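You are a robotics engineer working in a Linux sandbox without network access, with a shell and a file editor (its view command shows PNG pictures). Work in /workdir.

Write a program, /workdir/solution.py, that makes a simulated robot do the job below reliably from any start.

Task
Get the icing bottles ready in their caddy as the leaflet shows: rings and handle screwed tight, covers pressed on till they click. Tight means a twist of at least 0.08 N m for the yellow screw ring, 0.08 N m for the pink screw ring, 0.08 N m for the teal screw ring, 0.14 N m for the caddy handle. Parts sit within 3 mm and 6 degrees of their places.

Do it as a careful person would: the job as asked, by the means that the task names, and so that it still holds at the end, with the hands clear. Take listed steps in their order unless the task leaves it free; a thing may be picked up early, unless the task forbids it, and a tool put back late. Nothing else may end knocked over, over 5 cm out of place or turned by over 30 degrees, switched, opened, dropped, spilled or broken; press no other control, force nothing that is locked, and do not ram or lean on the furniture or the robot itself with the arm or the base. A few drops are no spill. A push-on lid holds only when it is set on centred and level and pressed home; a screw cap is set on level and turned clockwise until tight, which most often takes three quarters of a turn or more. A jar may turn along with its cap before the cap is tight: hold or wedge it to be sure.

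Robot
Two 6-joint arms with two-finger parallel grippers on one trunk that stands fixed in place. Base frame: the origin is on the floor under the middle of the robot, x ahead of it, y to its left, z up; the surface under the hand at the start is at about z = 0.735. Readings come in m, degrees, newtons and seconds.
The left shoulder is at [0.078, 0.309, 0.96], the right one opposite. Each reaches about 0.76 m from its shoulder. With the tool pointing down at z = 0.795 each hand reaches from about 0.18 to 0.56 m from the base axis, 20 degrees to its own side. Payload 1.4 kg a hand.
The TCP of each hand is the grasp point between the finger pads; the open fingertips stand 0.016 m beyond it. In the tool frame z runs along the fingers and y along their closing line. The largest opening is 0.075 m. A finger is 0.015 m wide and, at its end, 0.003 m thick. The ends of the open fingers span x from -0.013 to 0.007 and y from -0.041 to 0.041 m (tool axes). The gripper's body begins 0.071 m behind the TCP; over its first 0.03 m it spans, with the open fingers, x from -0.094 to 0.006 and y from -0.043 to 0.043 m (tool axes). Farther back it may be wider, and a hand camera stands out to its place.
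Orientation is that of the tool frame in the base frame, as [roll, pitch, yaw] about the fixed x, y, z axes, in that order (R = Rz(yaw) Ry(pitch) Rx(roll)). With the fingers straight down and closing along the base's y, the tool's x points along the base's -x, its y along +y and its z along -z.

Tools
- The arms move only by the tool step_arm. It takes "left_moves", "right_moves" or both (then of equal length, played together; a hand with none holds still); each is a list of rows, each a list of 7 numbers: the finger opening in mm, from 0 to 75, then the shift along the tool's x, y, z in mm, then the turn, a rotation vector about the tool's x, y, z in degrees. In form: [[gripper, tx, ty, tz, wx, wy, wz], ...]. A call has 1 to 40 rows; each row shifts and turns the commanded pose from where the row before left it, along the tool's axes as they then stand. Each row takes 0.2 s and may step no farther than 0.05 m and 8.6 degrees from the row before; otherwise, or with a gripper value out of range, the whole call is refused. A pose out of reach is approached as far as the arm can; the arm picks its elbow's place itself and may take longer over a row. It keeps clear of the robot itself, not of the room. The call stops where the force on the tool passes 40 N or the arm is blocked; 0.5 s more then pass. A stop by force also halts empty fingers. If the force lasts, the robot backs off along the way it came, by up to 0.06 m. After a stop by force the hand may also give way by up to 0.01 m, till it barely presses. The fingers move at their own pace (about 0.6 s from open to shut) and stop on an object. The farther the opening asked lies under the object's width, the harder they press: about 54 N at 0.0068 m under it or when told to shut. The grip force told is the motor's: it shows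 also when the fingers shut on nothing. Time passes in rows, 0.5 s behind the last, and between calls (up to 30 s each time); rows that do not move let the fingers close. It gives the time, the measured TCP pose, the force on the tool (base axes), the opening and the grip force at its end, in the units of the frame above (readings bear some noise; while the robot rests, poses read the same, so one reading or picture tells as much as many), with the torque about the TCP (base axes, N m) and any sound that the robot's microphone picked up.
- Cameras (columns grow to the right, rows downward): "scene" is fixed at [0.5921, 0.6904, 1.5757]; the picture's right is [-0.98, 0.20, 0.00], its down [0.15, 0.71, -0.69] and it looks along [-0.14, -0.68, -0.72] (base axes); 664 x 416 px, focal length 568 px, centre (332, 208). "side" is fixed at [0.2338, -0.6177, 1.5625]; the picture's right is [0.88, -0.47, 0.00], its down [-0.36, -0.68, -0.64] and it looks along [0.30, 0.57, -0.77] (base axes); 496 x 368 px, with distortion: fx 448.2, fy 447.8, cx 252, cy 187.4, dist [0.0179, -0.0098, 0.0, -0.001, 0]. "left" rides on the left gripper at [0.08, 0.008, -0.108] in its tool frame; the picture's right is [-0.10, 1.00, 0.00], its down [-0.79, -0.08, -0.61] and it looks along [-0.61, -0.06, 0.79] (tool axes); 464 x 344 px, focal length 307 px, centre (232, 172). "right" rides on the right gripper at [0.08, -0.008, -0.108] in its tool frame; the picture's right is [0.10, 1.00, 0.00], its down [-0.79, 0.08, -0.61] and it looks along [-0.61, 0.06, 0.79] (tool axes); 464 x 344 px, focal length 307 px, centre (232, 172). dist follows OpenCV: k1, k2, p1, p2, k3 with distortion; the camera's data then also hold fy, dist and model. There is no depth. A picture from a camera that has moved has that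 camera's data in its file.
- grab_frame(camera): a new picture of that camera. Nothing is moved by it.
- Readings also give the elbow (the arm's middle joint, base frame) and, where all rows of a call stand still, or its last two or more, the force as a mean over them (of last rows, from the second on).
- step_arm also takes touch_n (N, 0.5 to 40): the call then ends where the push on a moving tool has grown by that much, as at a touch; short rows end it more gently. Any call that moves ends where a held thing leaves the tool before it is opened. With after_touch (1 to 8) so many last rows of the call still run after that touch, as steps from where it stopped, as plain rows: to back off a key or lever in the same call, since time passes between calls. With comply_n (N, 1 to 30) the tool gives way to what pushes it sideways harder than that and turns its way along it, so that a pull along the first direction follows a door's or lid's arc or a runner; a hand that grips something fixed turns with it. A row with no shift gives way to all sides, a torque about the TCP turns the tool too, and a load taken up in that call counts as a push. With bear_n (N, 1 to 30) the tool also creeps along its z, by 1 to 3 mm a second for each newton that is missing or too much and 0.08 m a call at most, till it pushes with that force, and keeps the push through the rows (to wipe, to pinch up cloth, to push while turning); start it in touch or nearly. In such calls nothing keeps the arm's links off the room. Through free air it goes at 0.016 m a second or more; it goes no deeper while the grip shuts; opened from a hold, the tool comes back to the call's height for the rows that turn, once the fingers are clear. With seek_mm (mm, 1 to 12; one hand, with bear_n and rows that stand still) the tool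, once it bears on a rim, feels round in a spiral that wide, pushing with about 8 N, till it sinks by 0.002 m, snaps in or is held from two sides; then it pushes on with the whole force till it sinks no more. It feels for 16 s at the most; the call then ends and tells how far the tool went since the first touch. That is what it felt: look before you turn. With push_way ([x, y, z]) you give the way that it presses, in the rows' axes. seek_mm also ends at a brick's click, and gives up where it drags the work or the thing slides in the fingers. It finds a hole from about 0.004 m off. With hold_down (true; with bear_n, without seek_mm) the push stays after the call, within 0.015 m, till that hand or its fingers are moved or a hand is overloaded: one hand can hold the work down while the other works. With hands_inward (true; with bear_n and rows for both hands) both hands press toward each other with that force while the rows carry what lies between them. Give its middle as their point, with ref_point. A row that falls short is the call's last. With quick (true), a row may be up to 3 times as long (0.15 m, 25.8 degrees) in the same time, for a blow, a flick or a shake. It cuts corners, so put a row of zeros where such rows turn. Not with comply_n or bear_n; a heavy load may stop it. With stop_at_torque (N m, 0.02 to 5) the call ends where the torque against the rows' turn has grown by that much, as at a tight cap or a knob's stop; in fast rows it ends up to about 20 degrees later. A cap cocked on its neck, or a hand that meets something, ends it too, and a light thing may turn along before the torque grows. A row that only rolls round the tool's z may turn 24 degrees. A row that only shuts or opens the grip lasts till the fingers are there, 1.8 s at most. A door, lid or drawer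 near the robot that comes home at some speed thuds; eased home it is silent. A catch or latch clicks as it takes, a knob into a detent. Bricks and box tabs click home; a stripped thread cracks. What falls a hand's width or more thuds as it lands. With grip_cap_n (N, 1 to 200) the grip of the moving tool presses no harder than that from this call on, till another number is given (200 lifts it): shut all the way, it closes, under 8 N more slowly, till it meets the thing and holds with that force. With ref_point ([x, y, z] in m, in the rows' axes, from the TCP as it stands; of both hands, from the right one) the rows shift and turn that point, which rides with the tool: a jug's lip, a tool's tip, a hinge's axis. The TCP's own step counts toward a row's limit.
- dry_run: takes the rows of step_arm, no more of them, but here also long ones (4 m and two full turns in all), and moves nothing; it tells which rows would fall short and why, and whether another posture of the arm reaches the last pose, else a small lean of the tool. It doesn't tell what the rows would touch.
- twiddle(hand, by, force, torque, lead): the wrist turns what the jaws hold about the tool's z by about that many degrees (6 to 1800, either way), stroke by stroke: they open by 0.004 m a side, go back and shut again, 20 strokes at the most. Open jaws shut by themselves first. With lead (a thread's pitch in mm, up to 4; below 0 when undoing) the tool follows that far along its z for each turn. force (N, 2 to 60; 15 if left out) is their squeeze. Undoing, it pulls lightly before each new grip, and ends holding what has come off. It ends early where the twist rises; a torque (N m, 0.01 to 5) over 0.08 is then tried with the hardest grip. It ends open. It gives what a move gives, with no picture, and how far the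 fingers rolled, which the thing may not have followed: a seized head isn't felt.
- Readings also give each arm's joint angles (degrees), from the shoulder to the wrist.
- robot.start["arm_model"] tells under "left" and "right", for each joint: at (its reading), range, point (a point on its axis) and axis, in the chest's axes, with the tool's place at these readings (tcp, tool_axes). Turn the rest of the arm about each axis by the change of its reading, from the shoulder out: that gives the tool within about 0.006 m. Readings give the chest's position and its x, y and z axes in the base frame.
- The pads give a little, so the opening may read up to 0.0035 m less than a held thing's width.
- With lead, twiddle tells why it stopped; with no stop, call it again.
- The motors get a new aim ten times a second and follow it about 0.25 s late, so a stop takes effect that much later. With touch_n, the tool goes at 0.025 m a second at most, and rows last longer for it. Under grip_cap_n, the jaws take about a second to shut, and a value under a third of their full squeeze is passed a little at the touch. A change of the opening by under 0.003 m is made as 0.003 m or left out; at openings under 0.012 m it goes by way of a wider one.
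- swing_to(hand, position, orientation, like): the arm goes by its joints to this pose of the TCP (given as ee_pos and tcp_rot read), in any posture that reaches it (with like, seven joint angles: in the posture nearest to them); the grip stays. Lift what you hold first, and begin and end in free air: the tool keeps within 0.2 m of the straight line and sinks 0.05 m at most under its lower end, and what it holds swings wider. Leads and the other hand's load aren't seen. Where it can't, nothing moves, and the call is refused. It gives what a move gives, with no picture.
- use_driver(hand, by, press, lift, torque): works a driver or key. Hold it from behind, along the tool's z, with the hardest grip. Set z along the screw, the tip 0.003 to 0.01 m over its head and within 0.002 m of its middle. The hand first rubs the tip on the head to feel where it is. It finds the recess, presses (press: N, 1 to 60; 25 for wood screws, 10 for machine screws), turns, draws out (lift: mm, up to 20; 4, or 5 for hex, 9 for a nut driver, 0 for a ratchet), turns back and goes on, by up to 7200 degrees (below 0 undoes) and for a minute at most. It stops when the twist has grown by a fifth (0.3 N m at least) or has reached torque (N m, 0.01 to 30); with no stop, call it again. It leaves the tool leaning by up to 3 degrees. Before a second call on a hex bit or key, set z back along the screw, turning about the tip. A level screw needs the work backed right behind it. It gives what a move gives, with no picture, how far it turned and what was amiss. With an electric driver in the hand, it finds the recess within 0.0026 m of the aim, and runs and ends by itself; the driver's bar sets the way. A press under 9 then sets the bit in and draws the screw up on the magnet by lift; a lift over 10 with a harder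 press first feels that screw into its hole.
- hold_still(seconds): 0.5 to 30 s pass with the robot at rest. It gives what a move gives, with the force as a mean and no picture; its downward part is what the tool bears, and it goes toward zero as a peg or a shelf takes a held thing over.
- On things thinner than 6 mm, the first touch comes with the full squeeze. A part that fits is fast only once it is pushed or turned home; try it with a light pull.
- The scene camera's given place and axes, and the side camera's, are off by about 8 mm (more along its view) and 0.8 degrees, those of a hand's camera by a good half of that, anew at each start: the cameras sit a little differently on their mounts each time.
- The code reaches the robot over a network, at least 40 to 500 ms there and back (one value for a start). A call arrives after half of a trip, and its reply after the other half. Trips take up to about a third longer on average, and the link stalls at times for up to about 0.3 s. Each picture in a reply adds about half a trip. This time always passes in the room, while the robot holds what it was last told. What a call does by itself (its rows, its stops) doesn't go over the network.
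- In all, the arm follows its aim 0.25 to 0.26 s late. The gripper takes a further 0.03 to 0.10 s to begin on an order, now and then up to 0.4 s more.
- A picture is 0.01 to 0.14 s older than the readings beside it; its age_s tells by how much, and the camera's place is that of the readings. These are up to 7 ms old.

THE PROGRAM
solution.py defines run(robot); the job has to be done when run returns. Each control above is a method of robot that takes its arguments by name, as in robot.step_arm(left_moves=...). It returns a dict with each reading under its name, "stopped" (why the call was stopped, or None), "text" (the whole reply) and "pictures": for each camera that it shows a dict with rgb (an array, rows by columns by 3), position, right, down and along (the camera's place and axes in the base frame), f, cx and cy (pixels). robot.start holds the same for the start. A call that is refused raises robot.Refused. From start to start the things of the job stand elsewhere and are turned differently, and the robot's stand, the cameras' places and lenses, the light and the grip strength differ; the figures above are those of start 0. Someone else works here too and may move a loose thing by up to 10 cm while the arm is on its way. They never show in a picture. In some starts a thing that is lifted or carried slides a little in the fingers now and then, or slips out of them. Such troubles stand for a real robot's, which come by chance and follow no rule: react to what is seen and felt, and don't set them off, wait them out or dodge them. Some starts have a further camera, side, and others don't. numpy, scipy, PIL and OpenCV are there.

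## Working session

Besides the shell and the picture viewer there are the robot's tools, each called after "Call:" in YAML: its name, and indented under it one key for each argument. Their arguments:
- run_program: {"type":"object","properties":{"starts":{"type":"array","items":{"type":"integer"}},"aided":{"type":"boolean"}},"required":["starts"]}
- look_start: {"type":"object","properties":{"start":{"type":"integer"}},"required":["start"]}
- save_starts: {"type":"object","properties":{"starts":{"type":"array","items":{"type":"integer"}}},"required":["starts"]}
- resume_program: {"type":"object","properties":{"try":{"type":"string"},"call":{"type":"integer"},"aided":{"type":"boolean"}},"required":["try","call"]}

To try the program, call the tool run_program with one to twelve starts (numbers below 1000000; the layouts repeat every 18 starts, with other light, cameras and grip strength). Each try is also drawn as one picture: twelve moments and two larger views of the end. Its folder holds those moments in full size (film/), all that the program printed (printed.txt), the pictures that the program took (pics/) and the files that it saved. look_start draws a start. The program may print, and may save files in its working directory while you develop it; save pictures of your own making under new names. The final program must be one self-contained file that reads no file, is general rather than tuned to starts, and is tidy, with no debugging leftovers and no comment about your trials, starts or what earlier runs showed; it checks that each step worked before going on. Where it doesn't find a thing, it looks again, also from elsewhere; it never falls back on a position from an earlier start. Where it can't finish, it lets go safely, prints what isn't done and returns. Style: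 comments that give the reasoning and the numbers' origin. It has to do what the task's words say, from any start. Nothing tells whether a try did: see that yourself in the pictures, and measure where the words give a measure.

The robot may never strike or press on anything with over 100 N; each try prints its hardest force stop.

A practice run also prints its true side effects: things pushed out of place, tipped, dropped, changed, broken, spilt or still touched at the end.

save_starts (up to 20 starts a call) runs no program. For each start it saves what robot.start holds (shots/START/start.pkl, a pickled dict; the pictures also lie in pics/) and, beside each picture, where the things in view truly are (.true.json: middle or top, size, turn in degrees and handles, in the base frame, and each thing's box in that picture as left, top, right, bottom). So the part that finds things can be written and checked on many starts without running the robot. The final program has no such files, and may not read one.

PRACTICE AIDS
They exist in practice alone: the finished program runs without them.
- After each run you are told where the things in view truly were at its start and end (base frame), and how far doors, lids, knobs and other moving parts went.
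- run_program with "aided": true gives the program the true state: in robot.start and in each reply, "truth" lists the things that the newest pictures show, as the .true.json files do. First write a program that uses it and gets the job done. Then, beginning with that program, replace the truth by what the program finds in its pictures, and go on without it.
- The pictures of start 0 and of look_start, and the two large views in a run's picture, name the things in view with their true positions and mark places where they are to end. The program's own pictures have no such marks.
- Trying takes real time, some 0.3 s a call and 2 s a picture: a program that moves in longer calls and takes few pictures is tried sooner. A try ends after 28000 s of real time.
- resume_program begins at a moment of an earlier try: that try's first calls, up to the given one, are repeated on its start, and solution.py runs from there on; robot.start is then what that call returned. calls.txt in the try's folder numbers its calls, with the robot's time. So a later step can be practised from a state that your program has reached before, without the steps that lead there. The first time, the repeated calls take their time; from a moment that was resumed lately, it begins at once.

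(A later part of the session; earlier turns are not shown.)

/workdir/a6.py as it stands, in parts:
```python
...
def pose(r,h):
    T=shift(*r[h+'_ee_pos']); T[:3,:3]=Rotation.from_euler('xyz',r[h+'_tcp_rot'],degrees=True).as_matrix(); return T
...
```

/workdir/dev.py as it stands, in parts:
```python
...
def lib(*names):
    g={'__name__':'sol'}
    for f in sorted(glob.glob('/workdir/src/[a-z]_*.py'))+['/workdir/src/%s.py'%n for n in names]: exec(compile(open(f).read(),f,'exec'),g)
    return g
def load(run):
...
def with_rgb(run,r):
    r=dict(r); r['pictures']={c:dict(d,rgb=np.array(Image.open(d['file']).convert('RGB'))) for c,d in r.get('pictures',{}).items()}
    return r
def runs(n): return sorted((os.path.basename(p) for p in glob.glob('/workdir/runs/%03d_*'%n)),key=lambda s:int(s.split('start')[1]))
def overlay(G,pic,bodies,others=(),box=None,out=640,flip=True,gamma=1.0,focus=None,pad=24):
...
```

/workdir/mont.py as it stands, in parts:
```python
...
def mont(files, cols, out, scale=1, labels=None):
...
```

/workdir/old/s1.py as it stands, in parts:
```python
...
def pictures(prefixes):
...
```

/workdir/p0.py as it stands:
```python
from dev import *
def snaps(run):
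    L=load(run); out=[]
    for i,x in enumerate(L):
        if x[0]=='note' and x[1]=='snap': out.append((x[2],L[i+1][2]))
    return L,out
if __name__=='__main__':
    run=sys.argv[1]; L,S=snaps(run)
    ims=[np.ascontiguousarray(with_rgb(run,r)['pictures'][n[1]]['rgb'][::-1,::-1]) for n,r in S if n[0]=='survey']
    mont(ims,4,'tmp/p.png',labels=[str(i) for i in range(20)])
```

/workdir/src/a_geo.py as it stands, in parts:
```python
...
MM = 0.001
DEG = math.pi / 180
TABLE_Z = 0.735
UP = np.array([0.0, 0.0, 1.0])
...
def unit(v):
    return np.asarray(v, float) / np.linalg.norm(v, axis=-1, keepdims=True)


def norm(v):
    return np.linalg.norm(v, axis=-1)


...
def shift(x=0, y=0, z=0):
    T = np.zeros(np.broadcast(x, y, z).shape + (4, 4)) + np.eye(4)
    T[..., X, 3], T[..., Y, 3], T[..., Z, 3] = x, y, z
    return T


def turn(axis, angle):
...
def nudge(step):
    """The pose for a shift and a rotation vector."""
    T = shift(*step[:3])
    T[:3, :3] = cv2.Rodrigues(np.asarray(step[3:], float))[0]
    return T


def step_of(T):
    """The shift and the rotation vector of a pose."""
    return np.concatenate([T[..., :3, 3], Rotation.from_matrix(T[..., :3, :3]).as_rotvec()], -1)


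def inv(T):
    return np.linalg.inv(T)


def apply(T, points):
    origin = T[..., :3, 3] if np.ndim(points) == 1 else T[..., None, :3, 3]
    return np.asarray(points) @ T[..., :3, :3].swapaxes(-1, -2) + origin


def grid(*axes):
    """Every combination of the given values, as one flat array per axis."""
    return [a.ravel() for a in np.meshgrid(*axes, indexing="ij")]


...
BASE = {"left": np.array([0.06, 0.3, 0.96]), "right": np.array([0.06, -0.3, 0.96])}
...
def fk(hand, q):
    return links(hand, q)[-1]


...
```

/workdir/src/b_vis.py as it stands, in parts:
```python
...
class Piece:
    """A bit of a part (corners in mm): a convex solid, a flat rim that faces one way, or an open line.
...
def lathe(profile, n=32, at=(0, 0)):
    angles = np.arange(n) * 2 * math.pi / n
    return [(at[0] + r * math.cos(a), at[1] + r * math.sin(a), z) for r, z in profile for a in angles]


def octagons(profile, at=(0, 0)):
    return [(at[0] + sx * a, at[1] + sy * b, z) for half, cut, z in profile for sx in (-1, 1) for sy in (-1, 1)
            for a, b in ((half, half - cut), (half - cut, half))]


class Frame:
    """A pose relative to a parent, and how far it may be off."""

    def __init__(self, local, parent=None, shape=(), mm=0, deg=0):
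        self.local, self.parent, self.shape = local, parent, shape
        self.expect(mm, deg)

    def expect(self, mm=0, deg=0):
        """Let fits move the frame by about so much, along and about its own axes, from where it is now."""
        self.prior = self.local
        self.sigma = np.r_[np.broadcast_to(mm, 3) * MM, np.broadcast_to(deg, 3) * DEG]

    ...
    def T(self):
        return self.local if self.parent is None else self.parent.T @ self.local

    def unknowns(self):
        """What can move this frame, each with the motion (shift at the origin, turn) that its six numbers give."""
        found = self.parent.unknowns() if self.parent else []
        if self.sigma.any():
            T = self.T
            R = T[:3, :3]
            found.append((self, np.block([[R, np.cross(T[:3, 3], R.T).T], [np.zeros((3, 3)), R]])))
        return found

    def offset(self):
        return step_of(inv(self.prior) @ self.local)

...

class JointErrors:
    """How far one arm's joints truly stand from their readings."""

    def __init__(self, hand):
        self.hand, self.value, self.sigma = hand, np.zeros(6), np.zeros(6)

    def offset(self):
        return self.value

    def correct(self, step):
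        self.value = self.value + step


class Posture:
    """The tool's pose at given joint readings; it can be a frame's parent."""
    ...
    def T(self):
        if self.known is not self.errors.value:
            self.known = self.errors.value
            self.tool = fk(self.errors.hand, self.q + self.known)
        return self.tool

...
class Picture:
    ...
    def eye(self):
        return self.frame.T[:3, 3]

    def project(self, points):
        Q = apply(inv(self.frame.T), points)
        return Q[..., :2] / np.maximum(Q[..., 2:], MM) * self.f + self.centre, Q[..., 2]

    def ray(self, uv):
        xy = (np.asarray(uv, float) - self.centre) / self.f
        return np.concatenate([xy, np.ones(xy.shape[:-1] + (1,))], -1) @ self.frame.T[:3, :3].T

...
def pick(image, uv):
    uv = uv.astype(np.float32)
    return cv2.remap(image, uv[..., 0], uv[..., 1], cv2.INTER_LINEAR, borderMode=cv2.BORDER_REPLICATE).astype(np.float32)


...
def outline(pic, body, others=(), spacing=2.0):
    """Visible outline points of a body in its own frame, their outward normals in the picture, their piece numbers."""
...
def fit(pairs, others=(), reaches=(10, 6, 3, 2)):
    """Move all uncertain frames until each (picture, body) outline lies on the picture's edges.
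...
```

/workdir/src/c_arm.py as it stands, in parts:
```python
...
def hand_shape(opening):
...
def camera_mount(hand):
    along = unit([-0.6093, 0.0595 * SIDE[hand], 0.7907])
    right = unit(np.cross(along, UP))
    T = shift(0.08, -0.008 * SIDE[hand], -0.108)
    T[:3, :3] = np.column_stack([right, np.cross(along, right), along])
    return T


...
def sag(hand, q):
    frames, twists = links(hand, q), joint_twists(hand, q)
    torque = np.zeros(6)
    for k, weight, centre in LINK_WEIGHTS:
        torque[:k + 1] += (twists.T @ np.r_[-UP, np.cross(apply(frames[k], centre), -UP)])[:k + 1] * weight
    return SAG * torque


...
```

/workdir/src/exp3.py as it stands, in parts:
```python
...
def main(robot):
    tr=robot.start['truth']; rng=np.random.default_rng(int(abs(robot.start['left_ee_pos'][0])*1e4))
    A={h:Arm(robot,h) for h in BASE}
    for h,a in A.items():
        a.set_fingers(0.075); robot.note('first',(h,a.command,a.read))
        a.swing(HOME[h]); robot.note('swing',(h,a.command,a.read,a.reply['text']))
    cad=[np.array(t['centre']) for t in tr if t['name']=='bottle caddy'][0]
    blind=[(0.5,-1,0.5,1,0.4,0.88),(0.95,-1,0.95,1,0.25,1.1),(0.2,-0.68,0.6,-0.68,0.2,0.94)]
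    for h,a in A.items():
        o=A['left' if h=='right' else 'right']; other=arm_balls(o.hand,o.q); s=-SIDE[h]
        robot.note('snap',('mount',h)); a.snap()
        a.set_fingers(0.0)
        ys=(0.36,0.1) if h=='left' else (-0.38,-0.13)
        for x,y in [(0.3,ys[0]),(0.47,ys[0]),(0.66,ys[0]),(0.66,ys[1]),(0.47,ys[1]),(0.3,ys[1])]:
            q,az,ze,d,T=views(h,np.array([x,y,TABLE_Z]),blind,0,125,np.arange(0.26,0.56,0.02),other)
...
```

View /workdir/tmp/p.png

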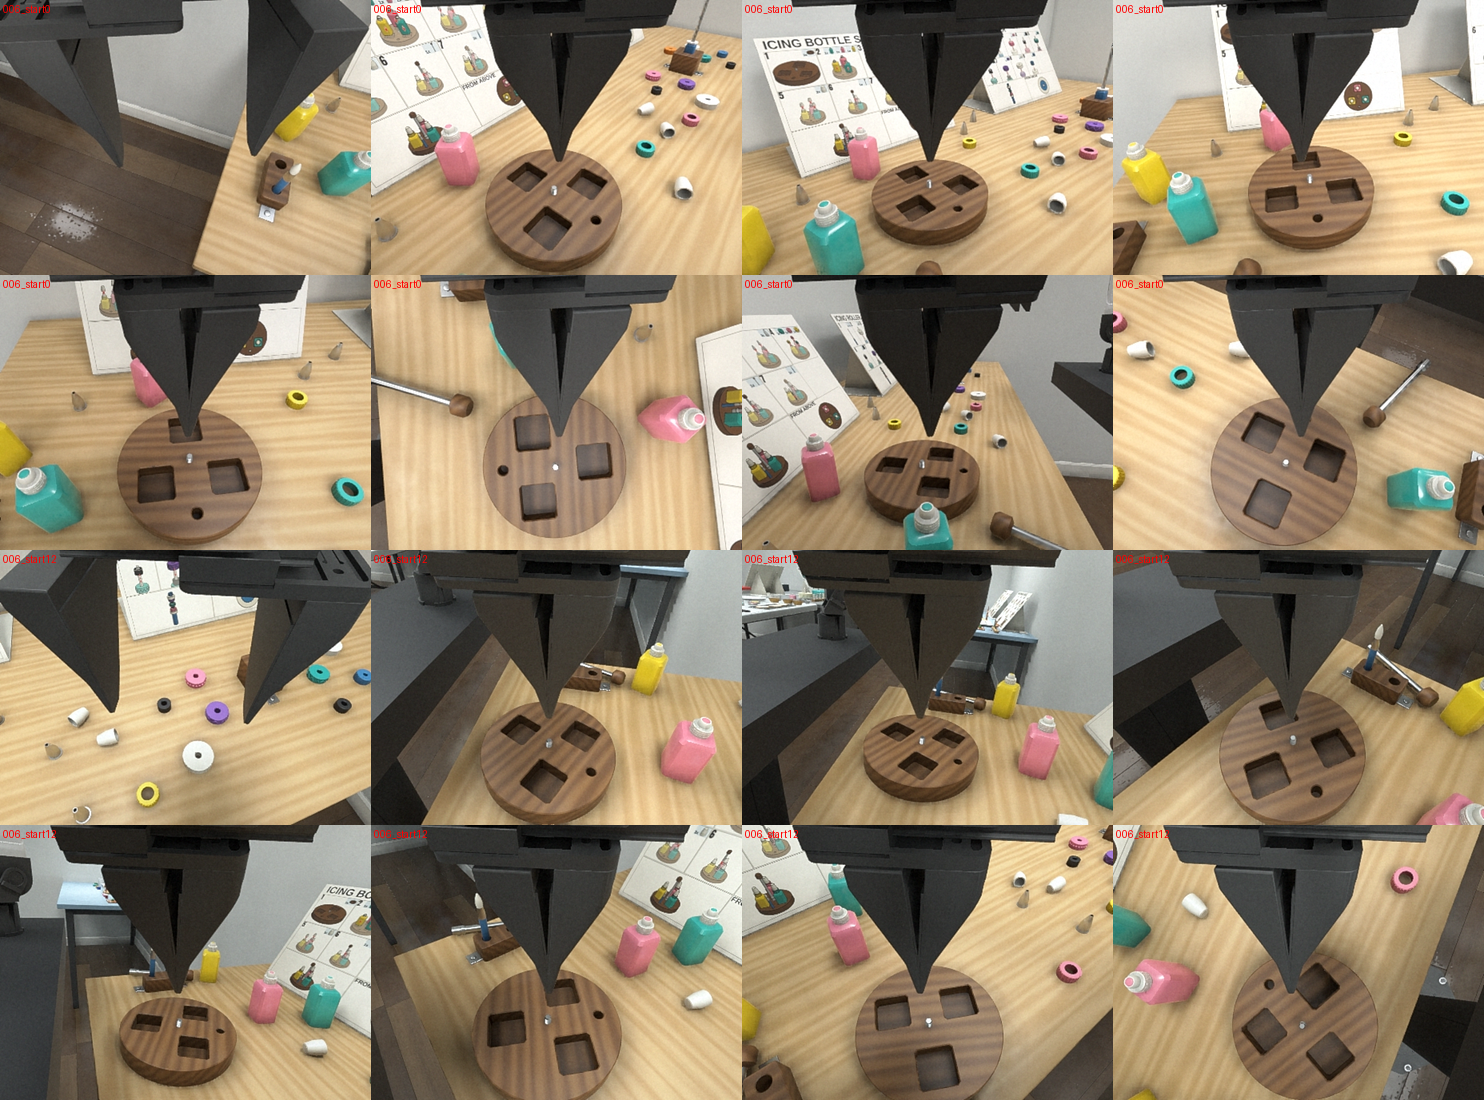

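```bash
cd /workdir; cat > src/e_parts.py <<'E'
# ---------------------------------------------------------------- the parts

# Sizes (mm) come from outlines fitted to close pictures. Each part's z runs along its axis, from the face it sits on.
# The leaflet's view from above gives the pockets' colours, with the brush's hole toward -y.
POCKETS = {"pink": (0, 52), "yellow": (-45.03, -26), "teal": (45.03, -26)}
BRUSH_HOLE = (0, -68)
CADDY_TOP = 27.4


def shape_of(kind, colour):
    if kind == "caddy":
        return ([Piece(lathe([(94, 0), (94, CADDY_TOP)], 72), "brown"),
                 Piece(lathe([(6.4, CADDY_TOP - 0.3)], 20, BRUSH_HOLE), "dark", UP),
                 Piece(lathe([(3.7, CADDY_TOP), (3.7, 39.4), (2, 42)], 12), "any")]
                + [Piece(octagons([(22.8, 3.3, CADDY_TOP - 0.3)], at), "any", UP) for at in POCKETS.values()])
    if kind == "bottle":
        return [Piece(octagons([(21, 4.5, 0), (22, 4.5, 1), (22, 4.5, 73), (15, 3, 82)]), colour),
                Piece(lathe([(11.7, 81), (11.7, 93.5)], 24), "white"), Piece(lathe([(7.35, 92.5), (6.5, 102)], 20), "any")]
    if kind == "nozzle":
        return [Piece(lathe([(10.85, 0), (10.85, 0.8)], 24), "any"), Piece(lathe([(9.1, 0.3), (8.9, 13.8), (2.3, 34)], 24), "any")]
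    if kind == "ring":
        return [Piece(lathe([(16.2, 0), (16.2, 15.5), (15.6, 16)], 28), colour), Piece(lathe([(9.45, 16)], 20), "any", UP),
                Piece(lathe([(13, 0)], 20), "any", -UP)]
    if kind == "cover":
        return [Piece(lathe([(12.15, 0), (12.15, 13.6), (8.6, 29.4), (6.5, 31)], 24), "white"), Piece(lathe([(10, 0)], 20), "dark", -UP)]
    if kind == "handle":
        return [Piece(lathe([(7.9, 0), (7.9, 15.8), (5.87, 18.5)], 16), "any"), Piece(lathe([(5.87, 5), (5.87, 150)], 16), "any"),
                Piece(lathe([(10.3, 136.6), (14.6, 141.4), (14.6, 156), (8.8, 163)], 20), "brown")]
    return [Piece(lathe([(5.55, 0), (5.55, 66.7)], 16), "blue"), Piece(lathe([(5.35, 66), (5.35, 85.9)], 16), "any"),
            Piece(lathe([(4.4, 85), (5.3, 94), (1.6, 107)], 16), "any")]
E
cat > p1.py <<'E'
from p0 import *
import time
G=lib('spy'); globals().update({k:v for k,v in G.items() if not k.startswith('__') and k not in('load','runs')})
def coarse(pic,body,R=30):
    P,N,K=outline(pic,body,spacing=4); uv=pic.project(apply(body.T,P))[0]
    L=np.log(pic.rgb.astype('f4')+25); g=[cv2.GaussianBlur(cv2.Sobel(L,cv2.CV_32F,*d)/8,(0,0),1.2) for d in((1,0),(0,1))]
    sh=np.column_stack(grid(*[np.arange(-R,R+1,1.5)]*2)); q=uv[None]+sh[:,None]
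    e=norm(pick(g[0],q)*N[:,:1]+pick(g[1],q)*N[:,1:]); s=sh[np.minimum(e,0.06).sum(1).argmax()]
    m=uv.mean(0); R_=pic.frame.T[:3,:3]; return R_.T@np.cross(unit(pic.ray(m+s)),unit(pic.ray(m)))
def calibrated(run,verbose=False):
    L,S=snaps(run); tr=L[0][2]['truth']; ct=[t for t in tr if t['name']=='bottle caddy'][0]
    caddy=Frame(shift(*ct['centre'][:2],TABLE_Z)@turn(Z,ct['yaw']*DEG),None,shape_of('caddy',None)); out={}
    for h in BASE:
        mine=[(n,with_rgb(run,r)['pictures'][h],r) for n,r in S if n[1]==h]
        base=Frame(np.eye(4)); cam=Frame(camera_mount(h),base,mm=(3,3,6),deg=0.4)
        pairs=[(Picture(d,cam),Frame(np.eye(4),base,hand_shape(0.075 if n[0]=='mount' else n[3]))) for n,d,r in mine[:7]]
        t=time.time(); sup=fit(pairs,reaches=(30,20,12,8,5,3,2)); 
        if verbose: print(run,h,'mount',(cam.offset()/np.repeat([MM,DEG],3)).round(1),[round(float(s.mean()),2) for s in sup],round(time.time()-t,1))
        E=JointErrors(h); pics=[]
        for n,d,r in mine[1:]:
            tool=Frame(np.eye(4),Posture(E,n[2]),hand_shape(n[3])); pics.append(Picture(d,Frame(cam.local,tool),[tool])); pics[-1].tag=n[0]; pics[-1].tool=tool
        out[h]=(E,cam,pics)
    return L,tr,caddy,out
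if __name__=='__main__':
  res={}
  for run in runs(6):
    L,tr,caddy,out=calibrated(run,True)
E
python3 p1.py
```

```text
006_start0 left mount [-0.6 -4.2  4.7  0.4  0.7 -0.5] [0.27, 0.29, 0.32, 0.28, 0.29, 0.27, 0.29] 0.1
006_start0 right mount [ 1.8 -3.6  4.6  0.9  0.2 -0.4] [0.3, 0.31, 0.3, 0.32, 0.31, 0.24, 0.34] 0.1
006_start2 left mount [ 3.5 -1.7  0.2  0.7 -0.1 -0.2] [0.25, 0.05, 0.11, 0.28, 0.3, 0.28, 0.29] 0.1
006_start2 right mount [-0.1 -5.9 13.6  0.7  0.1 -0.8] [0.22, 0.27, 0.27, 0.28, 0.27, 0.23, 0.25] 0.1
006_start4 left mount [-0.4 -1.2 -1.   0.5  1.  -0.2] [0.27, 0.17, 0.27, 0.26, 0.26, 0.22, 0.2] 0.1
006_start4 right mount [ 2.8  0.3  2.   0.5  0.4 -1. ] [0.19, 0.3, 0.31, 0.31, 0.3, 0.3, 0.18] 0.1
006_start5 left mount [-2.1 -1.3 -3.8  0.2 -0.2 -0.2] [0.3, 0.2, 0.19, 0.27, 0.28, 0.29, 0.28] 0.1
006_start5 right mount [ 0.6  0.   4.1  0.5 -0.2  0.2] [0.2, 0.27, 0.25, 0.25, 0.24, 0.25, 0.19] 0.1
006_start6 left mount [ 3.4 -1.7 -8.8  0.5 -0.1 -0.4] [0.32, 0.19, 0.2, 0.26, 0.26, 0.24, 0.26] 0.1
006_start6 right mount [-0.  -5.5  1.   0.6 -0.5  0.4] [0.32, 0.28, 0.26, 0.27, 0.24, 0.27, 0.16] 0.1
006_start9 left mount [-0.6 -4.   2.3  0.4  0.7 -0.5] [0.24, 0.13, 0.13, 0.25, 0.27, 0.23, 0.26] 0.1
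006_start9 right mount [ 3.4 -4.2  4.9  0.5  0.2 -0.4] [0.36, 0.3, 0.3, 0.31, 0.28, 0.25, 0.31] 0.1
006_start11 left mount [-0.   1.9  9.7  0.4  0.9 -0.9] [0.25, 0.07, 0.09, 0.28, 0.25, 0.25, 0.2] 0.1
006_start11 right mount [-0.2 -3.5  1.3  0.2 -1.   0.3] [0.31, 0.3, 0.29, 0.3, 0.29, 0.25, 0.31] 0.1
006_start12 left mount [-0.6  1.  14.8  0.3  0.5 -0.3] [0.25, 0.13, 0.17, 0.29, 0.27, 0.25, 0.26] 0.1
006_start12 right mount [-2.6 -0.5  5.2  0.4 -0.5  0.3] [0.2, 0.29, 0.29, 0.29, 0.29, 0.3, 0.17] 0.1
006_start14 left mount [ 0.  -1.4  1.1  0.6  0.8 -0.8] [0.24, 0.18, 0.18, 0.27, 0.27, 0.24, 0.27] 0.1
006_start14 right mount [ 1.   0.3 -3.8  0.7 -0.1 -0.8] [0.28, 0.3, 0.27, 0.29, 0.28, 0.26, 0.3] 0.1
006_start15 left mount [-2.5 -4.6 13.2  0.2 -0.1 -0.1] [0.36, 0.1, 0.13, 0.3, 0.29, 0.28, 0.28] 0.1
006_start15 right mount [ 4.2  0.1  5.   0.9  0.8 -0.8] [0.26, 0.28, 0.28, 0.32, 0.33, 0.24, 0.24] 0.1
006_start16 left mount [ 2.7 -3.4  8.1  0.2 -0.2 -0.2] [0.3, 0.3, 0.27, 0.29, 0.27, 0.24, 0.27] 0.1
006_start16 right mount [ 3.   0.3 -2.7  1.1  0.3 -0.4] [0.18, 0.29, 0.29, 0.3, 0.29, 0.26, 0.26] 0.1
006_start17 left mount [-2.   2.   8.4 -0.   0.   0.5] [0.31, 0.11, 0.13, 0.29, 0.3, 0.3, 0.3] 0.1
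006_start17 right mount [ 0.3  0.7  9.9  0.5 -0.7  0.4] [0.3, 0.25, 0.22, 0.27, 0.25, 0.16, 0.2] 0.1
```

```bash
cd /workdir; cat > p2.py <<'E'
from p1 import *
run='006_start9'; L,S=snaps(run); h='right'
mine=[(n,with_rgb(run,r)['pictures'][h],r) for n,r in S if n[1]==h]
base=Frame(np.eye(4)); cam=Frame(camera_mount(h),base,mm=(3,3,6),deg=0.4)
pairs=[(Picture(d,cam),Frame(np.eye(4),base,hand_shape(0.075 if n[0]=='mount' else n[3]))) for n,d,r in mine[:2]]
sup=fit(pairs,reaches=(30,20,12,8,5,3,2)); print(sup[0][::4].round(1),sup[1][::4].round(1),mine[1][0][3])
mont([overlay(G,p,[b],out=800,gamma=0.6) for p,b in pairs],2,'tmp/p.png')
E
python3 p2.py
```

```text
[0.9 0.9 1.  1.  1.  1.  0.8 0.7 0.6 0.6 0.8 0.9 1.  1.  0.9 1.  0.7 0.9 1.  0.9 0.9 0.5 1.  1.  1.  0.9 1.  1.  1.  1.  1.  0.9 1.  1.  1.  0.9 1.  1.  1.  0.9 0.5 1.
 0.8 0.9 0.9 1.  1.  0.9 1.  1.  0.9 0.8 0.9 1.  0.1 0.1 1.  1.  0.9 0.9 1.  0.7 1.  1.  0.7 0.8 0.9 0.9 0.7 1.  1.  1.  1.  0.7 1.  1.  0.8 0.3 0.  0. ] [0.  0.  0.  0.  0.  0.  0.  0.  0.  0.  0.  0.  0.9 0.1 0.  0.  0.  0.1 0.2 0.  0.1 0.1 0.  0.  0.  0.  0.  0.  0.  0.  0.  0.  0.  0.  0.  0.  0.  0.  0.  0.  0.  0.
 0.  0.  0.  0.  0.  0.  0.  0.  0.  0.  0.  0.  0.  0.  0.  0.5 0.  0.  0.  0.  0.  0.  0.2 0.2 0.1 0.  0.  0.  0.  0.  0.  0.  0.  0.  0.  0.  0.  0. ] 0.0
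```

View /workdir/tmp/p.png

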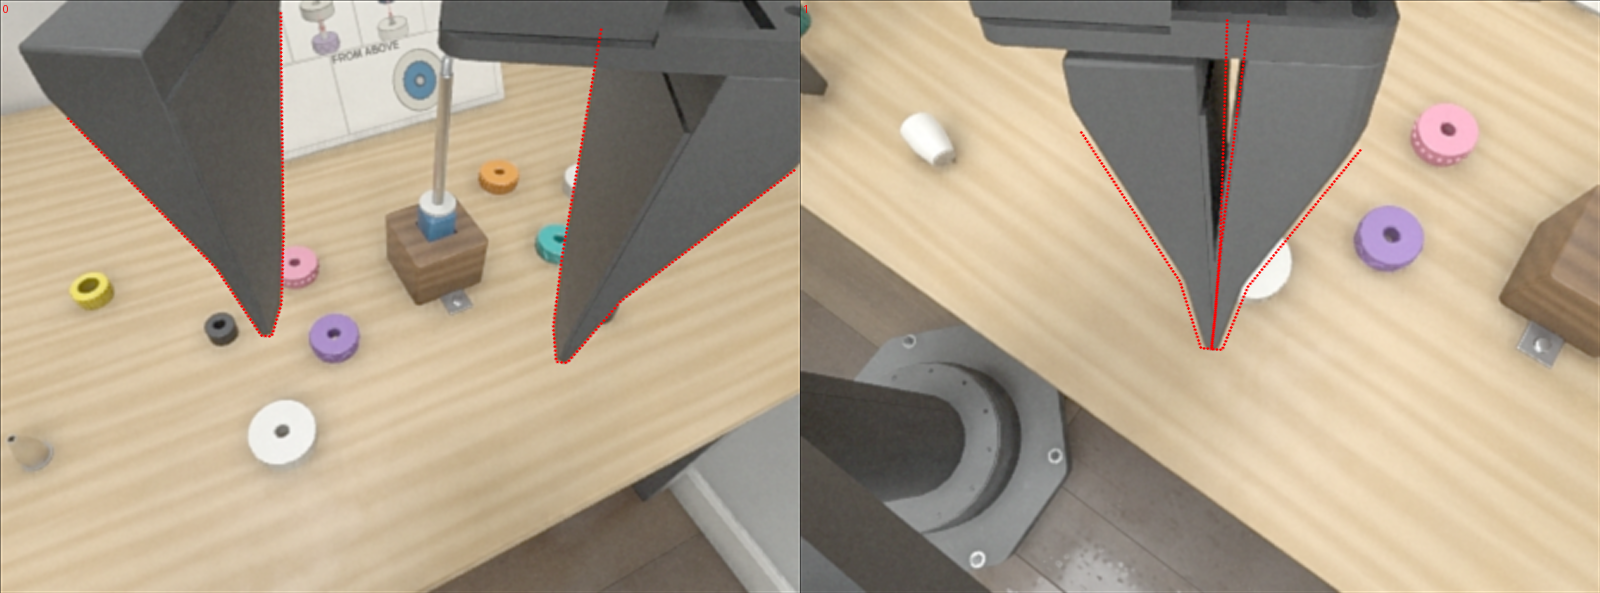

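```bash
cd /workdir; python3 - <<'E'
s=open('p1.py').read()
s=s.replace("hand_shape(0.075 if n[0]=='mount' else n[3]))) for n,d,r in mine[:7]]","hand_shape(0.075 if n[0]=='mount' else -0.0024))) for n,d,r in [mine[0],mine[5]]]+[(Picture(with_rgb(run,L[0][2])['pictures'][h],cam),Frame(np.eye(4),base,hand_shape(0.075)))]")
s=s.replace("    return L,tr,caddy,out\n","""    for h,(E,cam,pics) in out.items():
        E.sigma=np.radians([1,1,1,2.5,2.5,2.5]); P=[p for p in pics if p.tag=='caddy']
        for p in P:
            f=p.frame; keep=f.local; f.local=keep@nudge(np.r_[0,0,0,coarse(p,caddy,45)]); f.expect(10,3); s=fit([(p,caddy)]) if 0 else None
            E.sigma=E.sigma*0; s=fit([(p,caddy)]); E.sigma=np.radians([1,1,1,2.5,2.5,2.5]); p.seen=p.frame.T; p.s0=s[0].mean(); f.local=keep; f.expect()
        from scipy.optimize import least_squares
        def res(x):
            E.value=x*DEG; r=[]
            for p in P:
                d=step_of(inv(p.frame.T)@p.seen); c=apply(inv(p.frame.T),caddy.T[:3,3])-apply(inv(p.seen),caddy.T[:3,3]); r+=list(c/(1,1,3)/MM/1.5)+list(d[3:]/DEG/0.7)
            return np.r_[r,x/[1,1,1,2.5,2.5,2.5]]
        x=least_squares(res,np.zeros(6),loss='soft_l1').x; res(x)
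        for p in P: p.tool.expect(1.0,0.15)
        sup=fit([(p,caddy) for p in P],reaches=(8,5,3,2))
        if verbose: print('   ',(E.value/DEG).round(2),np.round([p.s0 for p in P],2),np.round([s.mean() for s in sup],2),'rms',np.sqrt(np.mean([(p.tool.offset()/np.repeat([MM,DEG],3))**2 for p in P],0)).round(2))
    return L,tr,caddy,out
""")
open('p1.py','w').write(s)
E
python3 p1.py
```

```text
006_start0 left mount [ 1.  -3.2  1.1 -0.  -0.  -0. ] [0.65, 0.33, 0.73] 0.1
006_start0 right mount [ 2.  -2.9  4.2  0.4  0.1 -0. ] [0.83, 0.36, 0.79] 0.1Traceback (most recent call last):
  File "/workdir/p1.py", line 42, in <module>
    L,tr,caddy,out=calibrated(run,True)
                   ~~~~~~~~~~^^^^^^^^^^
  File "/workdir/p1.py", line 27, in calibrated
    E.sigma=E.sigma*0; s=fit([(p,caddy)]); E.sigma=np.radians([1,1,1,2.5,2.5,2.5]); p.seen=p.frame.T; p.s0=s[0].mean(); f.local=keep; f.expect()
                         ~~~^^^^^^^^^^^^^
  File "/workdir/src/b_vis.py", line 235, in fit
    seen.append((i, P, N, uv) + edges_near(pic, body, uv, N, K, reach + 1))
                                ~~~~~~~~~~^^^^^^^^^^^^^^^^^^^^^^^^^^^^^^^^
  File "/workdir/src/b_vis.py", line 210, in edges_near
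    like = likeness(colour[rows], look)
           ^^^^^^^^
NameError: name 'likeness' is not defined. Did you mean: 'license'?
```

```bash
cd /workdir; python3 - <<'E'
s=open('p1.py').read()
s=s.replace("def coarse(","if 'likeness' not in G: G['likeness']=lambda c,look: 1/(1+(c.mean(-1)/110)**4)\ndef coarse(",1)
open('p1.py','w').write(s)
E
python3 p1.py | cut -c1-200
```

```text
006_start0 left mount [ 1.  -3.2  1.1 -0.  -0.  -0. ] [0.65, 0.33, 0.73] 0.1
006_start0 right mount [ 2.  -2.9  4.2  0.4  0.1 -0. ] [0.83, 0.36, 0.79] 0.1
    [-1.7   1.16 -1.84  2.52 -1.81 -2.53] [0.49 0.47 0.46 0.48 0.33 0.46 0.32] [0.46 0.37 0.41 0.43 0.29 0.32 0.34] rms [2.63 1.26 1.71 0.16 0.25 0.05]
    [-0.39 -0.57 -0.45  0.32  0.37  2.6 ] [0.56 0.49 0.52 0.54 0.56 0.44 0.41] [0.55 0.48 0.51 0.53 0.55 0.41 0.39] rms [0.56 0.43 0.3  0.06 0.07 0.05]
006_start2 left mount [ 2.9 -0.7 -0.3  0.3  0.1 -0.5] [0.61, 0.35, 0.72] 0.1
006_start2 right mount [ 1.2 -4.5 11.5  0.5 -0.3  0.3] [0.88, 0.36, 0.85] 0.1
    [-0.52 -0.32 -0.65  0.38 -0.7  -1.21] [0.49 0.45 0.38 0.48 0.5  0.49 0.31] [0.49 0.45 0.37 0.46 0.49 0.47 0.28] rms [0.71 0.44 0.5  0.05 0.07 0.03]
    [ 0.12 -1.37  0.35 -1.17  0.23  0.23] [0.52 0.49 0.51 0.48 0.48 0.53 0.43] [0.48 0.45 0.47 0.44 0.41 0.48 0.41] rms [1.28 0.41 0.56 0.05 0.11 0.03]
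006_start4 left mount [ 1.3  0.1 -5.1  0.1  0.1  0.1] [0.52, 0.36, 0.71] 0.1
006_start4 right mount [ 4.2  1.4 -0.9  0.1 -0.2 -0.3] [0.87, 0.49, 0.86] 0.1
    [ 0.45 -0.74 -0.46 -0.39  1.47 -2.05] [0.52 0.51 0.5  0.52 0.51 0.51 0.5 ] [0.52 0.51 0.48 0.5  0.45 0.49 0.49] rms [0.52 0.41 0.34 0.08 0.06 0.02]
    [-1.11 -0.44 -0.71  0.41 -1.91  1.41] [0.61 0.61 0.62 0.58 0.61 0.57 0.55] [0.6  0.6  0.61 0.56 0.61 0.55 0.54] rms [0.57 0.33 0.22 0.04 0.04 0.03]
006_start5 left mount [-2.3 -0.9 -4.1 -0.4 -0.2 -0.4] [0.66, 0.43, 0.83] 0.1
006_start5 right mount [0.1 1.1 1.8 0.2 0.1 0.3] [0.74, 0.28, 0.76] 0.1
    [-0.59 -0.52 -0.49  0.44  0.01  3.75] [0.46 0.5  0.42 0.47 0.49 0.53 0.27] [0.44 0.47 0.4  0.45 0.42 0.53 0.25] rms [0.96 0.7  0.86 0.09 0.11 0.04]
    [-0.62 -0.08 -1.06  1.35 -0.09 -2.11] [0.42 0.41 0.39 0.4  0.41 0.37 0.41] [0.41 0.41 0.37 0.37 0.4  0.37 0.42] rms [0.66 0.4  0.23 0.07 0.06 0.01]
006_start6 left mount [ 2.9 -0.4 -9.6  0.4  0.1 -0.5] [0.57, 0.19, 0.68] 0.1
006_start6 right mount [-1.6 -4.9 -2.9 -0.   0.3  0.1] [0.82, 0.36, 0.8] 0.1
    [ 0.07 -1.34  0.07 -1.1   0.21 -0.07] [0.39 0.41 0.42 0.39 0.44 0.42 0.33] [0.37 0.4  0.34 0.33 0.41 0.34 0.31] rms [0.59 0.47 0.86 0.03 0.09 0.04]
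    [-1.29  1.05 -2.05  2.71 -0.59 -2.11] [0.49 0.48 0.51 0.5  0.5  0.47 0.51] [0.49 0.47 0.49 0.45 0.5  0.46 0.49] rms [1.37 0.85 0.51 0.11 0.11 0.02]
006_start9 left mount [ 0.4 -2.7 -0.6  0.2  0.3  0. ] [0.57, 0.27, 0.72] 0.1
006_start9 right mount [ 3.5 -3.5  4.7 -0.1  0.1 -0.3] [0.87, 0.45, 0.81] 0.1
    [-1.79 -0.21 -0.68  1.15 -2.57  0.95] [0.35 0.38 0.44 0.38 0.42 0.41 0.35] [0.38 0.35 0.43 0.36 0.39 0.41 0.35] rms [0.83 0.83 0.6  0.1  0.08 0.04]
    [-0.2  -0.54 -0.49  0.5   0.56  1.5 ] [0.59 0.55 0.52 0.52 0.54 0.53 0.42] [0.57 0.54 0.52 0.52 0.54 0.52 0.42] rms [0.36 0.3  0.13 0.04 0.05 0.03]
006_start11 left mount [ 1.4  2.8  6.1 -0.2  0.1 -0.6] [0.66, 0.34, 0.82] 0.1
006_start11 right mount [-2.  -3.3 -2.4 -0.7 -0.1  0.1] [0.83, 0.31, 0.81] 0.1
    [-1.63 -0.26 -0.5   0.87 -2.28  1.88] [0.52 0.33 0.29 0.49 0.4  0.51 0.4 ] [0.52 0.35 0.31 0.47 0.39 0.45 0.36] rms [0.5  0.47 0.33 0.06 0.04 0.04]
    [ 0.66 -0.39 -0.86 -0.59  0.93 -4.94] [0.61 0.59 0.56 0.55 0.57 0.41 0.44] [0.58 0.54 0.56 0.56 0.57 0.41 0.4 ] rms [0.61 0.71 0.3  0.07 0.07 0.05]
006_start12 left mount [ 0.6  2.5 11.6  0.1 -0.2  0.1] [0.62, 0.33, 0.84] 0.1
006_start12 right mount [-3.6  0.5  2.  -0.1  0.   0.2] [0.79, 0.37, 0.83] 0.1
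    [-1.26 -1.53  0.9  -1.89 -2.41  2.08] [0.46 0.45 0.46 0.36 0.33 0.46 0.36] [0.38 0.3  0.36 0.32 0.27 0.41 0.35] rms [1.99 1.06 0.83 0.07 0.19 0.09]
    [ 0.2  -0.14 -0.68  0.09  1.05 -2.65] [0.51 0.51 0.47 0.51 0.51 0.43 0.41] [0.51 0.51 0.46 0.5  0.51 0.4  0.37] rms [0.66 0.35 0.38 0.02 0.06 0.04]
006_start14 left mount [ 1.5 -0.4 -2.4  0.1  0.1 -0.4] [0.64, 0.3, 0.82] 0.1
006_start14 right mount [ 1.5  0.7 -4.6  0.1 -0.3 -0.3] [0.85, 0.35, 0.81] 0.1
    [-0.22 -0.3  -0.8   0.45  0.23  0.65] [0.38 0.48 0.5  0.45 0.49 0.52 0.23] [0.35 0.48 0.49 0.45 0.47 0.52 0.25] rms [0.49 0.66 0.34 0.08 0.05 0.04]
    [-0.83  0.59 -1.49  1.85 -0.29 -1.15] [0.53 0.53 0.54 0.52 0.51 0.51 0.53] [0.5  0.53 0.55 0.51 0.51 0.5  0.52] rms [1.19 0.64 0.69 0.08 0.15 0.03]
006_start15 left mount [-2.7 -3.5 12.7 -0.1  0.1 -0.2] [0.61, 0.37, 0.72] 0.1
006_start15 right mount [ 5.5  1.2  2.3  0.6  0.2 -0.1] [0.74, 0.23, 0.82] 0.1
    [ 0.32 -1.57 -0.19 -1.43 -0.59  0.96] [0.41 0.4  0.4  0.46 0.45 0.43 0.4 ] [0.3  0.31 0.32 0.38 0.39 0.17 0.29] rms [2.05 0.96 0.88 0.1  0.19 0.03]
    [-0.33  0.04 -1.24  1.32  0.67 -0.18] [0.46 0.42 0.34 0.39 0.44 0.45 0.41] [0.43 0.37 0.33 0.38 0.42 0.42 0.39] rms [1.28 0.69 0.92 0.08 0.13 0.04]
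006_start16 left mount [ 2.3 -2.2  7.5  0.  -0.  -0.3] [0.63, 0.32, 0.67] 0.1
006_start16 right mount [ 3.8  1.  -4.   0.6  0.   0.3] [0.83, 0.41, 0.77] 0.1
    [ 0.16 -0.27 -0.82  0.2   1.01 -2.95] [0.52 0.47 0.4  0.49 0.51 0.43 0.37] [0.52 0.45 0.41 0.47 0.51 0.42 0.33] rms [1.56 0.8  0.7  0.1  0.14 0.04]
    [ 0.84 -1.38 -1.12 -1.69 -0.92 -1.26] [0.53 0.52 0.5  0.53 0.56 0.52 0.44] [0.37 0.31 0.26 0.3  0.35 0.25 0.18] rms [2.51 1.54 1.08 0.18 0.22 0.03]
006_start17 left mount [-2.2  2.9  8.1 -0.5  0.2  0.4] [0.62, 0.47, 0.83] 0.1
006_start17 right mount [-1.3  1.8  6.6  0.1  0.2  0.1] [0.82, 0.18, 0.77] 0.1
    [-0.59 -0.36 -0.37  0.44  0.    2.98] [0.55 0.52 0.53 0.55 0.52 0.51 0.43] [0.54 0.52 0.53 0.52 0.5  0.49 0.42] rms [0.59 0.56 0.48 0.07 0.05 0.04]
    [-1.38 -0.26 -0.81  0.8  -2.   -1.02] [0.39 0.45 0.46 0.41 0.33 0.41 0.42] [0.39 0.41 0.45 0.36 0.27 0.37 0.39] rms [1.13 0.73 0.58 0.09 0.11 0.03]
```

```bash
cd /workdir; python3 - <<'E'
s=open('src/b_vis.py').read()
s=s.replace('''        found = self.parent.unknowns() if self.parent else []
        if self.sigma.any():
            T = self.T
            R = T[:3, :3]
            found.append((self, np.block([[R, np.cross(T[:3, 3], R.T).T], [np.zeros((3, 3)), R]])))
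        return found
''','''        return (self.parent.unknowns() if self.parent else []) + ([(self, twists_of(self.T))] if self.sigma.any() else [])
''')
s=s.replace('''class Frame:
    """A pose relative to a parent''','''def twists_of(T):
    R = T[:3, :3]
    return np.block([[R, np.cross(T[:3, 3], R.T).T], [np.zeros((3, 3)), R]])


class Frame:
    """A pose relative to a parent''')
s=s.replace('''class JointErrors:''','''class Rider:
    """A frame as it rode on its parent at one moment; all riders of a frame share its relative pose."""

    def __init__(self, frame, parent):
        self.frame, self.parent, self.shape = frame, parent, frame.shape

    @property
    def T(self):
        return self.parent.T @ self.frame.local

    def unknowns(self):
        return self.parent.unknowns() + ([(self.frame, twists_of(self.T))] if self.frame.sigma.any() else [])


class JointErrors:''')
open('src/b_vis.py','w').write(s)
E
cat > p3.py <<'E'
from p1 import *
from scipy.optimize import least_squares
import pickle
if not os.path.exists('tmp/seen.pkl'):
    D=[]
    for run in runs(6):
        L,tr,caddy,out=calibrated(run)
        reads={r['n']:n for n,r in snaps(run)[1]}
        for h,(E,cam,pics) in out.items():
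            P=[p for p in pics if p.tag=='caddy']
            # information of each view on the camera's pose
            rows=[]
            for p in P:
                f=Frame(p.seen,None,mm=10,deg=3); tool=Frame(p.seen@inv(cam.local),None,p.tool.shape); p.frame=f; p.hiders=[tool]
                s=fit([(p,caddy)],reaches=(5,3,2))[0]; Pn,N,K=outline(p,caddy); X3=apply(caddy.T,Pn); uv=p.project(X3)[0]
                rows.append((p.tool.parent.q,f.T,X3[::4],N[::4],uv[::4]))
            D.append((run,h,cam.local,rows))
    pickle.dump(D,open('tmp/seen.pkl','wb'))
D=pickle.load(open('tmp/seen.pkl','rb'))
def solve(h,M,rows,free,common=None):
    names=list(free); sig=np.concatenate([free[k] for k in names]); Q=np.array([r[0] for r in rows]); SG=np.array([sag(h,q) for q in Q])
    def res(x,full=False):
        v=dict(zip(names,np.split(x*sig,np.cumsum([len(free[k]) for k in names])[:-1])))
        q=Q+v['off']*DEG
        if 'gain' in v: q=q+v['gain']/100*(Q-Q.mean(0))
        if 'sag' in v: q=q+SG*v['sag']
        if 'sag6' in v: q=q+SG*v['sag6']
        T=fk(h,q)
        if 'base' in v: T=shift(*BASE[h])@nudge(v['base']*U)@shift(*-BASE[h])@T
        if 'tool' in v: T=T@nudge(v['tool']*U)
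        if common is not None: T=T@nudge(common*U)
        T=T@M
        if 'mount' in v: T=T@shift(0,0,0.12)@nudge(v['mount']*U)@shift(0,0,-0.12)
        r=[];mm=[]
        for t,(q_,S,X3,N,uv) in zip(T,rows):
            c=apply(inv(t),X3); e=((c[:,:2]/c[:,2:]*306.9+(231.5,171.5)-uv)*N).sum(1); r.append(e/np.sqrt(len(e))*3); mm.append(np.mean((e*c[:,2]/306.9/MM)**2))
        if full: return np.sqrt(np.mean(mm)),v
        return np.concatenate(r+[x*0.5])
    x=least_squares(res,np.zeros(len(sig))).x
    return res(x,True)
U=np.repeat([MM,DEG],3)
off=np.array([1,1,1,2.5,2.5,2.5])
for name,free in {'off':{},'mount':dict(mount=np.array([.4,.4,1,.3,.3,.3])),'gain':dict(gain=np.ones(6)),'sag':dict(sag=np.array([0.5])),'sag6':dict(sag6=np.ones(6)),'base':dict(base=np.array([3,3,3,.5,.5,.5])),'tool':dict(tool=np.array([3,3,3,1,1,1]))}.items():
    R=[solve(h,M,rows,dict(off=off,**free)) for run,h,M,rows in D]
    print(name,np.round([r[0] for r in R],1),np.mean([r[0] for r in R]).round(2))
    for k in free: V=np.array([r[1][k] for r in R]); print('    mean',V[::2].mean(0).round(2),V[1::2].mean(0).round(2),'sd',V.std(0).round(2))
E
python3 p3.py
```

```text
off [2.7 0.7 0.6 0.9 0.6 0.4 1.1 0.7 0.9 1.1 1.1 0.5 0.6 0.7 2.4 0.6 0.8 1.2 2.2 1.4 1.3 3.  0.7 1.3] 1.13
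mount [1.3 0.6 0.4 0.8 0.5 0.4 0.8 0.5 0.6 0.7 0.8 0.4 0.5 0.4 1.8 0.4 0.6 0.7 1.1 0.9 0.9 1.4 0.4 0.8] 0.74
    mean [-0.14 -0.19  1.39  0.02  0.06  0.13] [-0.03  0.06  0.63 -0.09 -0.07 -0.05] sd [0.3  0.57 4.9  0.56 0.13 0.17]
gain [0.7 0.5 0.5 0.4 0.4 0.3 0.5 0.4 0.5 0.5 0.8 0.4 0.5 0.5 0.7 0.4 0.4 0.3 0.6 0.6 0.8 0.8 0.4 0.9] 0.55
    mean [-0.37  0.36  0.57  0.68 -0.26  0.09] [-0.24  0.05  0.49  0.91  0.03 -0.1 ] sd [1.18 0.87 0.74 0.92 0.84 0.34]
sag [2.6 0.6 0.6 0.9 0.5 0.4 1.  0.6 0.8 0.9 1.1 0.5 0.6 0.7 2.4 0.5 0.7 0.9 2.  1.4 1.3 2.8 0.6 1.3] 1.07
    mean [-0.07] [-0.41] sd [1.05]
sag6 [2.3 0.6 0.6 0.6 0.4 0.4 0.9 0.6 0.6 0.8 0.9 0.5 0.5 0.7 2.  0.5 0.6 0.8 1.6 1.  1.2 2.3 0.6 1.1] 0.91
    mean [-0.   -0.03 -0.35  0.01  0.    0.  ] [-0.   -0.41 -0.13 -0.49  0.    0.  ] sd [0.   1.41 0.76 1.04 0.   0.  ]
base [0.7 0.6 0.4 0.5 0.5 0.4 0.6 0.5 0.5 0.5 0.7 0.4 0.5 0.5 0.7 0.4 0.5 0.4 0.5 0.5 0.9 0.4 0.4 0.6] 0.52
    mean [ 1.21  1.36 -1.32  0.4  -0.37  0.07] [ 1.12  0.   -0.98 -0.3  -0.2  -0.06] sd [6.24 4.6  2.42 0.45 0.26 0.14]
tool [1.2 0.6 0.4 0.7 0.5 0.4 0.8 0.5 0.5 0.6 0.8 0.4 0.4 0.3 1.7 0.4 0.6 0.6 1.  0.9 0.9 1.1 0.4 0.8] 0.68
    mean [-0.44 -0.66  1.82 -0.23 -0.06  0.01] [-0.72 -0.1   0.09  0.09 -0.08 -0.12] sd [3.55 1.25 5.56 0.31 0.69 0.29]
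```

```bash
cd /workdir; cat > p4.py <<'E'
exec(open('p3.py').read().split("for name,free in")[0])
for run,h,M,rows in D:
    r,v=solve(h,M,rows,dict(off=off,base=np.array([10,10,5,.3,.3,.1])))
    st=load(run)[0][2]
    print(run[9:],h[0],round(r,2),v['base'].round(1),v['off'].round(1),st['chest position'] if h=='left' else '')
E
python3 p4.py
```

```text
0 l 0.67 [13.  -5.8 -3.   0.2 -0.2  0. ] [-1.6 -0.4 -0.5  3.7 -2.  -2.4] [-0.0001, -0.0, 0.9598]
0 r 0.61 [ 1.   1.9  1.6 -0.2  0.1 -0. ] [-0.5 -1.   0.1  0.2  0.3  2.5] 
2 l 0.44 [ 1.4 -0.7  2.8  0.3 -0.3  0. ] [-0.5 -0.1 -0.2  0.2 -0.9 -1.1] [0.0001, 0.0, 0.9599]
2 r 0.53 [-5.6  0.4 -2.1 -0.4 -0.3 -0. ] [-0.4 -0.7 -0.9 -0.7 -0.2 -0. ] 
4 l 0.46 [ 0.9 -3.2 -5.8  0.2 -0.2 -0. ] [ 0.1 -1.  -1.1  0.7  1.2 -2.2] [0.0001, 0.0, 0.96]
4 r 0.38 [ 1.1 -0.6 -2.5 -0.3 -0.1 -0. ] [-1.1 -0.5 -1.2  1.  -2.2  1.5] 
5 l 0.56 [ 4.8  2.9 -1.6  0.4 -0.3 -0. ] [ 0.  -0.8 -0.5  1.1 -0.2  4.5] [-0.0, -0.0, 0.9599]
5 r 0.5 [ 4.9  1.2 -1.6  0.1  0.1 -0. ] [-0.4 -0.8 -0.5  1.7 -0.  -2.1] 
6 l 0.48 [-5.5 -2.8  0.5 -0.  -0.6  0. ] [-0.5 -0.2 -0.6 -1.2  0.1 -0.7] [0.0001, 0.0, 0.96]
6 r 0.52 [ 8.1  2.5 -3.7 -0.1 -0.2 -0. ] [-1.1 -0.1 -1.3  3.5 -0.8 -2. ] 
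9 l 0.68 [ 7.7 10.2 -1.7  0.6 -0.2  0. ] [-0.2 -0.9 -0.5  1.4 -2.9  2.6] [0.0001, 0.0001, 0.9601]
9 r 0.41 [ 0.3  0.8  1.5  0.1 -0.3 -0. ] [-0.3 -0.3 -0.1  0.2  0.5  1.4] 
11 l 0.48 [ 4.   4.2  3.1  0.1 -0.   0. ] [-1.  -0.3  0.   0.5 -2.3  2.4] [0.0, 0.0001, 0.96]
11 r 0.5 [-5.3 11.2  2.1 -0.2  0.2 -0. ] [-0.8 -0.7 -0.8 -0.3  0.7 -6.4] 
12 l 0.65 [-9.4  5.7 -4.   0.4 -0.5  0. ] [-0.8 -0.2 -1.8 -0.9 -2.3  2.6] [-0.0, 0.0, 0.9599]
12 r 0.41 [ 2.1  1.7 -0.3 -0.3 -0.1  0. ] [ 0.1 -0.9 -0.2  0.3  0.7 -2.7] 
14 l 0.45 [ 4.2  5.6 -5.6  0.3  0.  -0. ] [ 0.7 -0.7 -1.9  1.8  0.2  1.6] [-0.0001, 0.0, 0.96]
14 r 0.35 [ 8.   4.3 -2.2  0.  -0.2 -0. ] [-0.9 -0.6 -0.2  2.3 -0.4 -1.4] 
15 l 0.49 [-8.7 10.6 -5.5  0.2 -0.6 -0. ] [ 0.8 -0.2 -2.3 -1.6 -0.6  1.7] [0.0, -0.0001, 0.9602]
15 r 0.52 [10.7 -6.4 -0.6 -0.3 -0.   0. ] [ 1.  -1.  -0.3  1.6  0.6  1.2] 
16 l 0.86 [ 3.1 -4.3  8.6  0.2 -0.2  0. ] [-0.2 -0.8  1.7 -1.4  0.8 -3.3] [-0.0, 0.0001, 0.9598]
16 r 0.4 [-18.7  -8.   -4.3  -0.4  -0.4   0. ] [ 0.4  0.1 -3.  -3.  -1.3 -1. ] 
17 l 0.42 [ 5.7  2.3 -5.3  0.6 -0.2  0. ] [-0.2 -1.2 -0.8  1.5 -0.4  3.6] [0.0001, 0.0002, 0.96]
17 r 0.58 [ 10.6 -13.   -1.8  -0.6  -0.6   0. ] [ 0.7 -0.6 -0.3  1.  -2.2  1.1] 
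```

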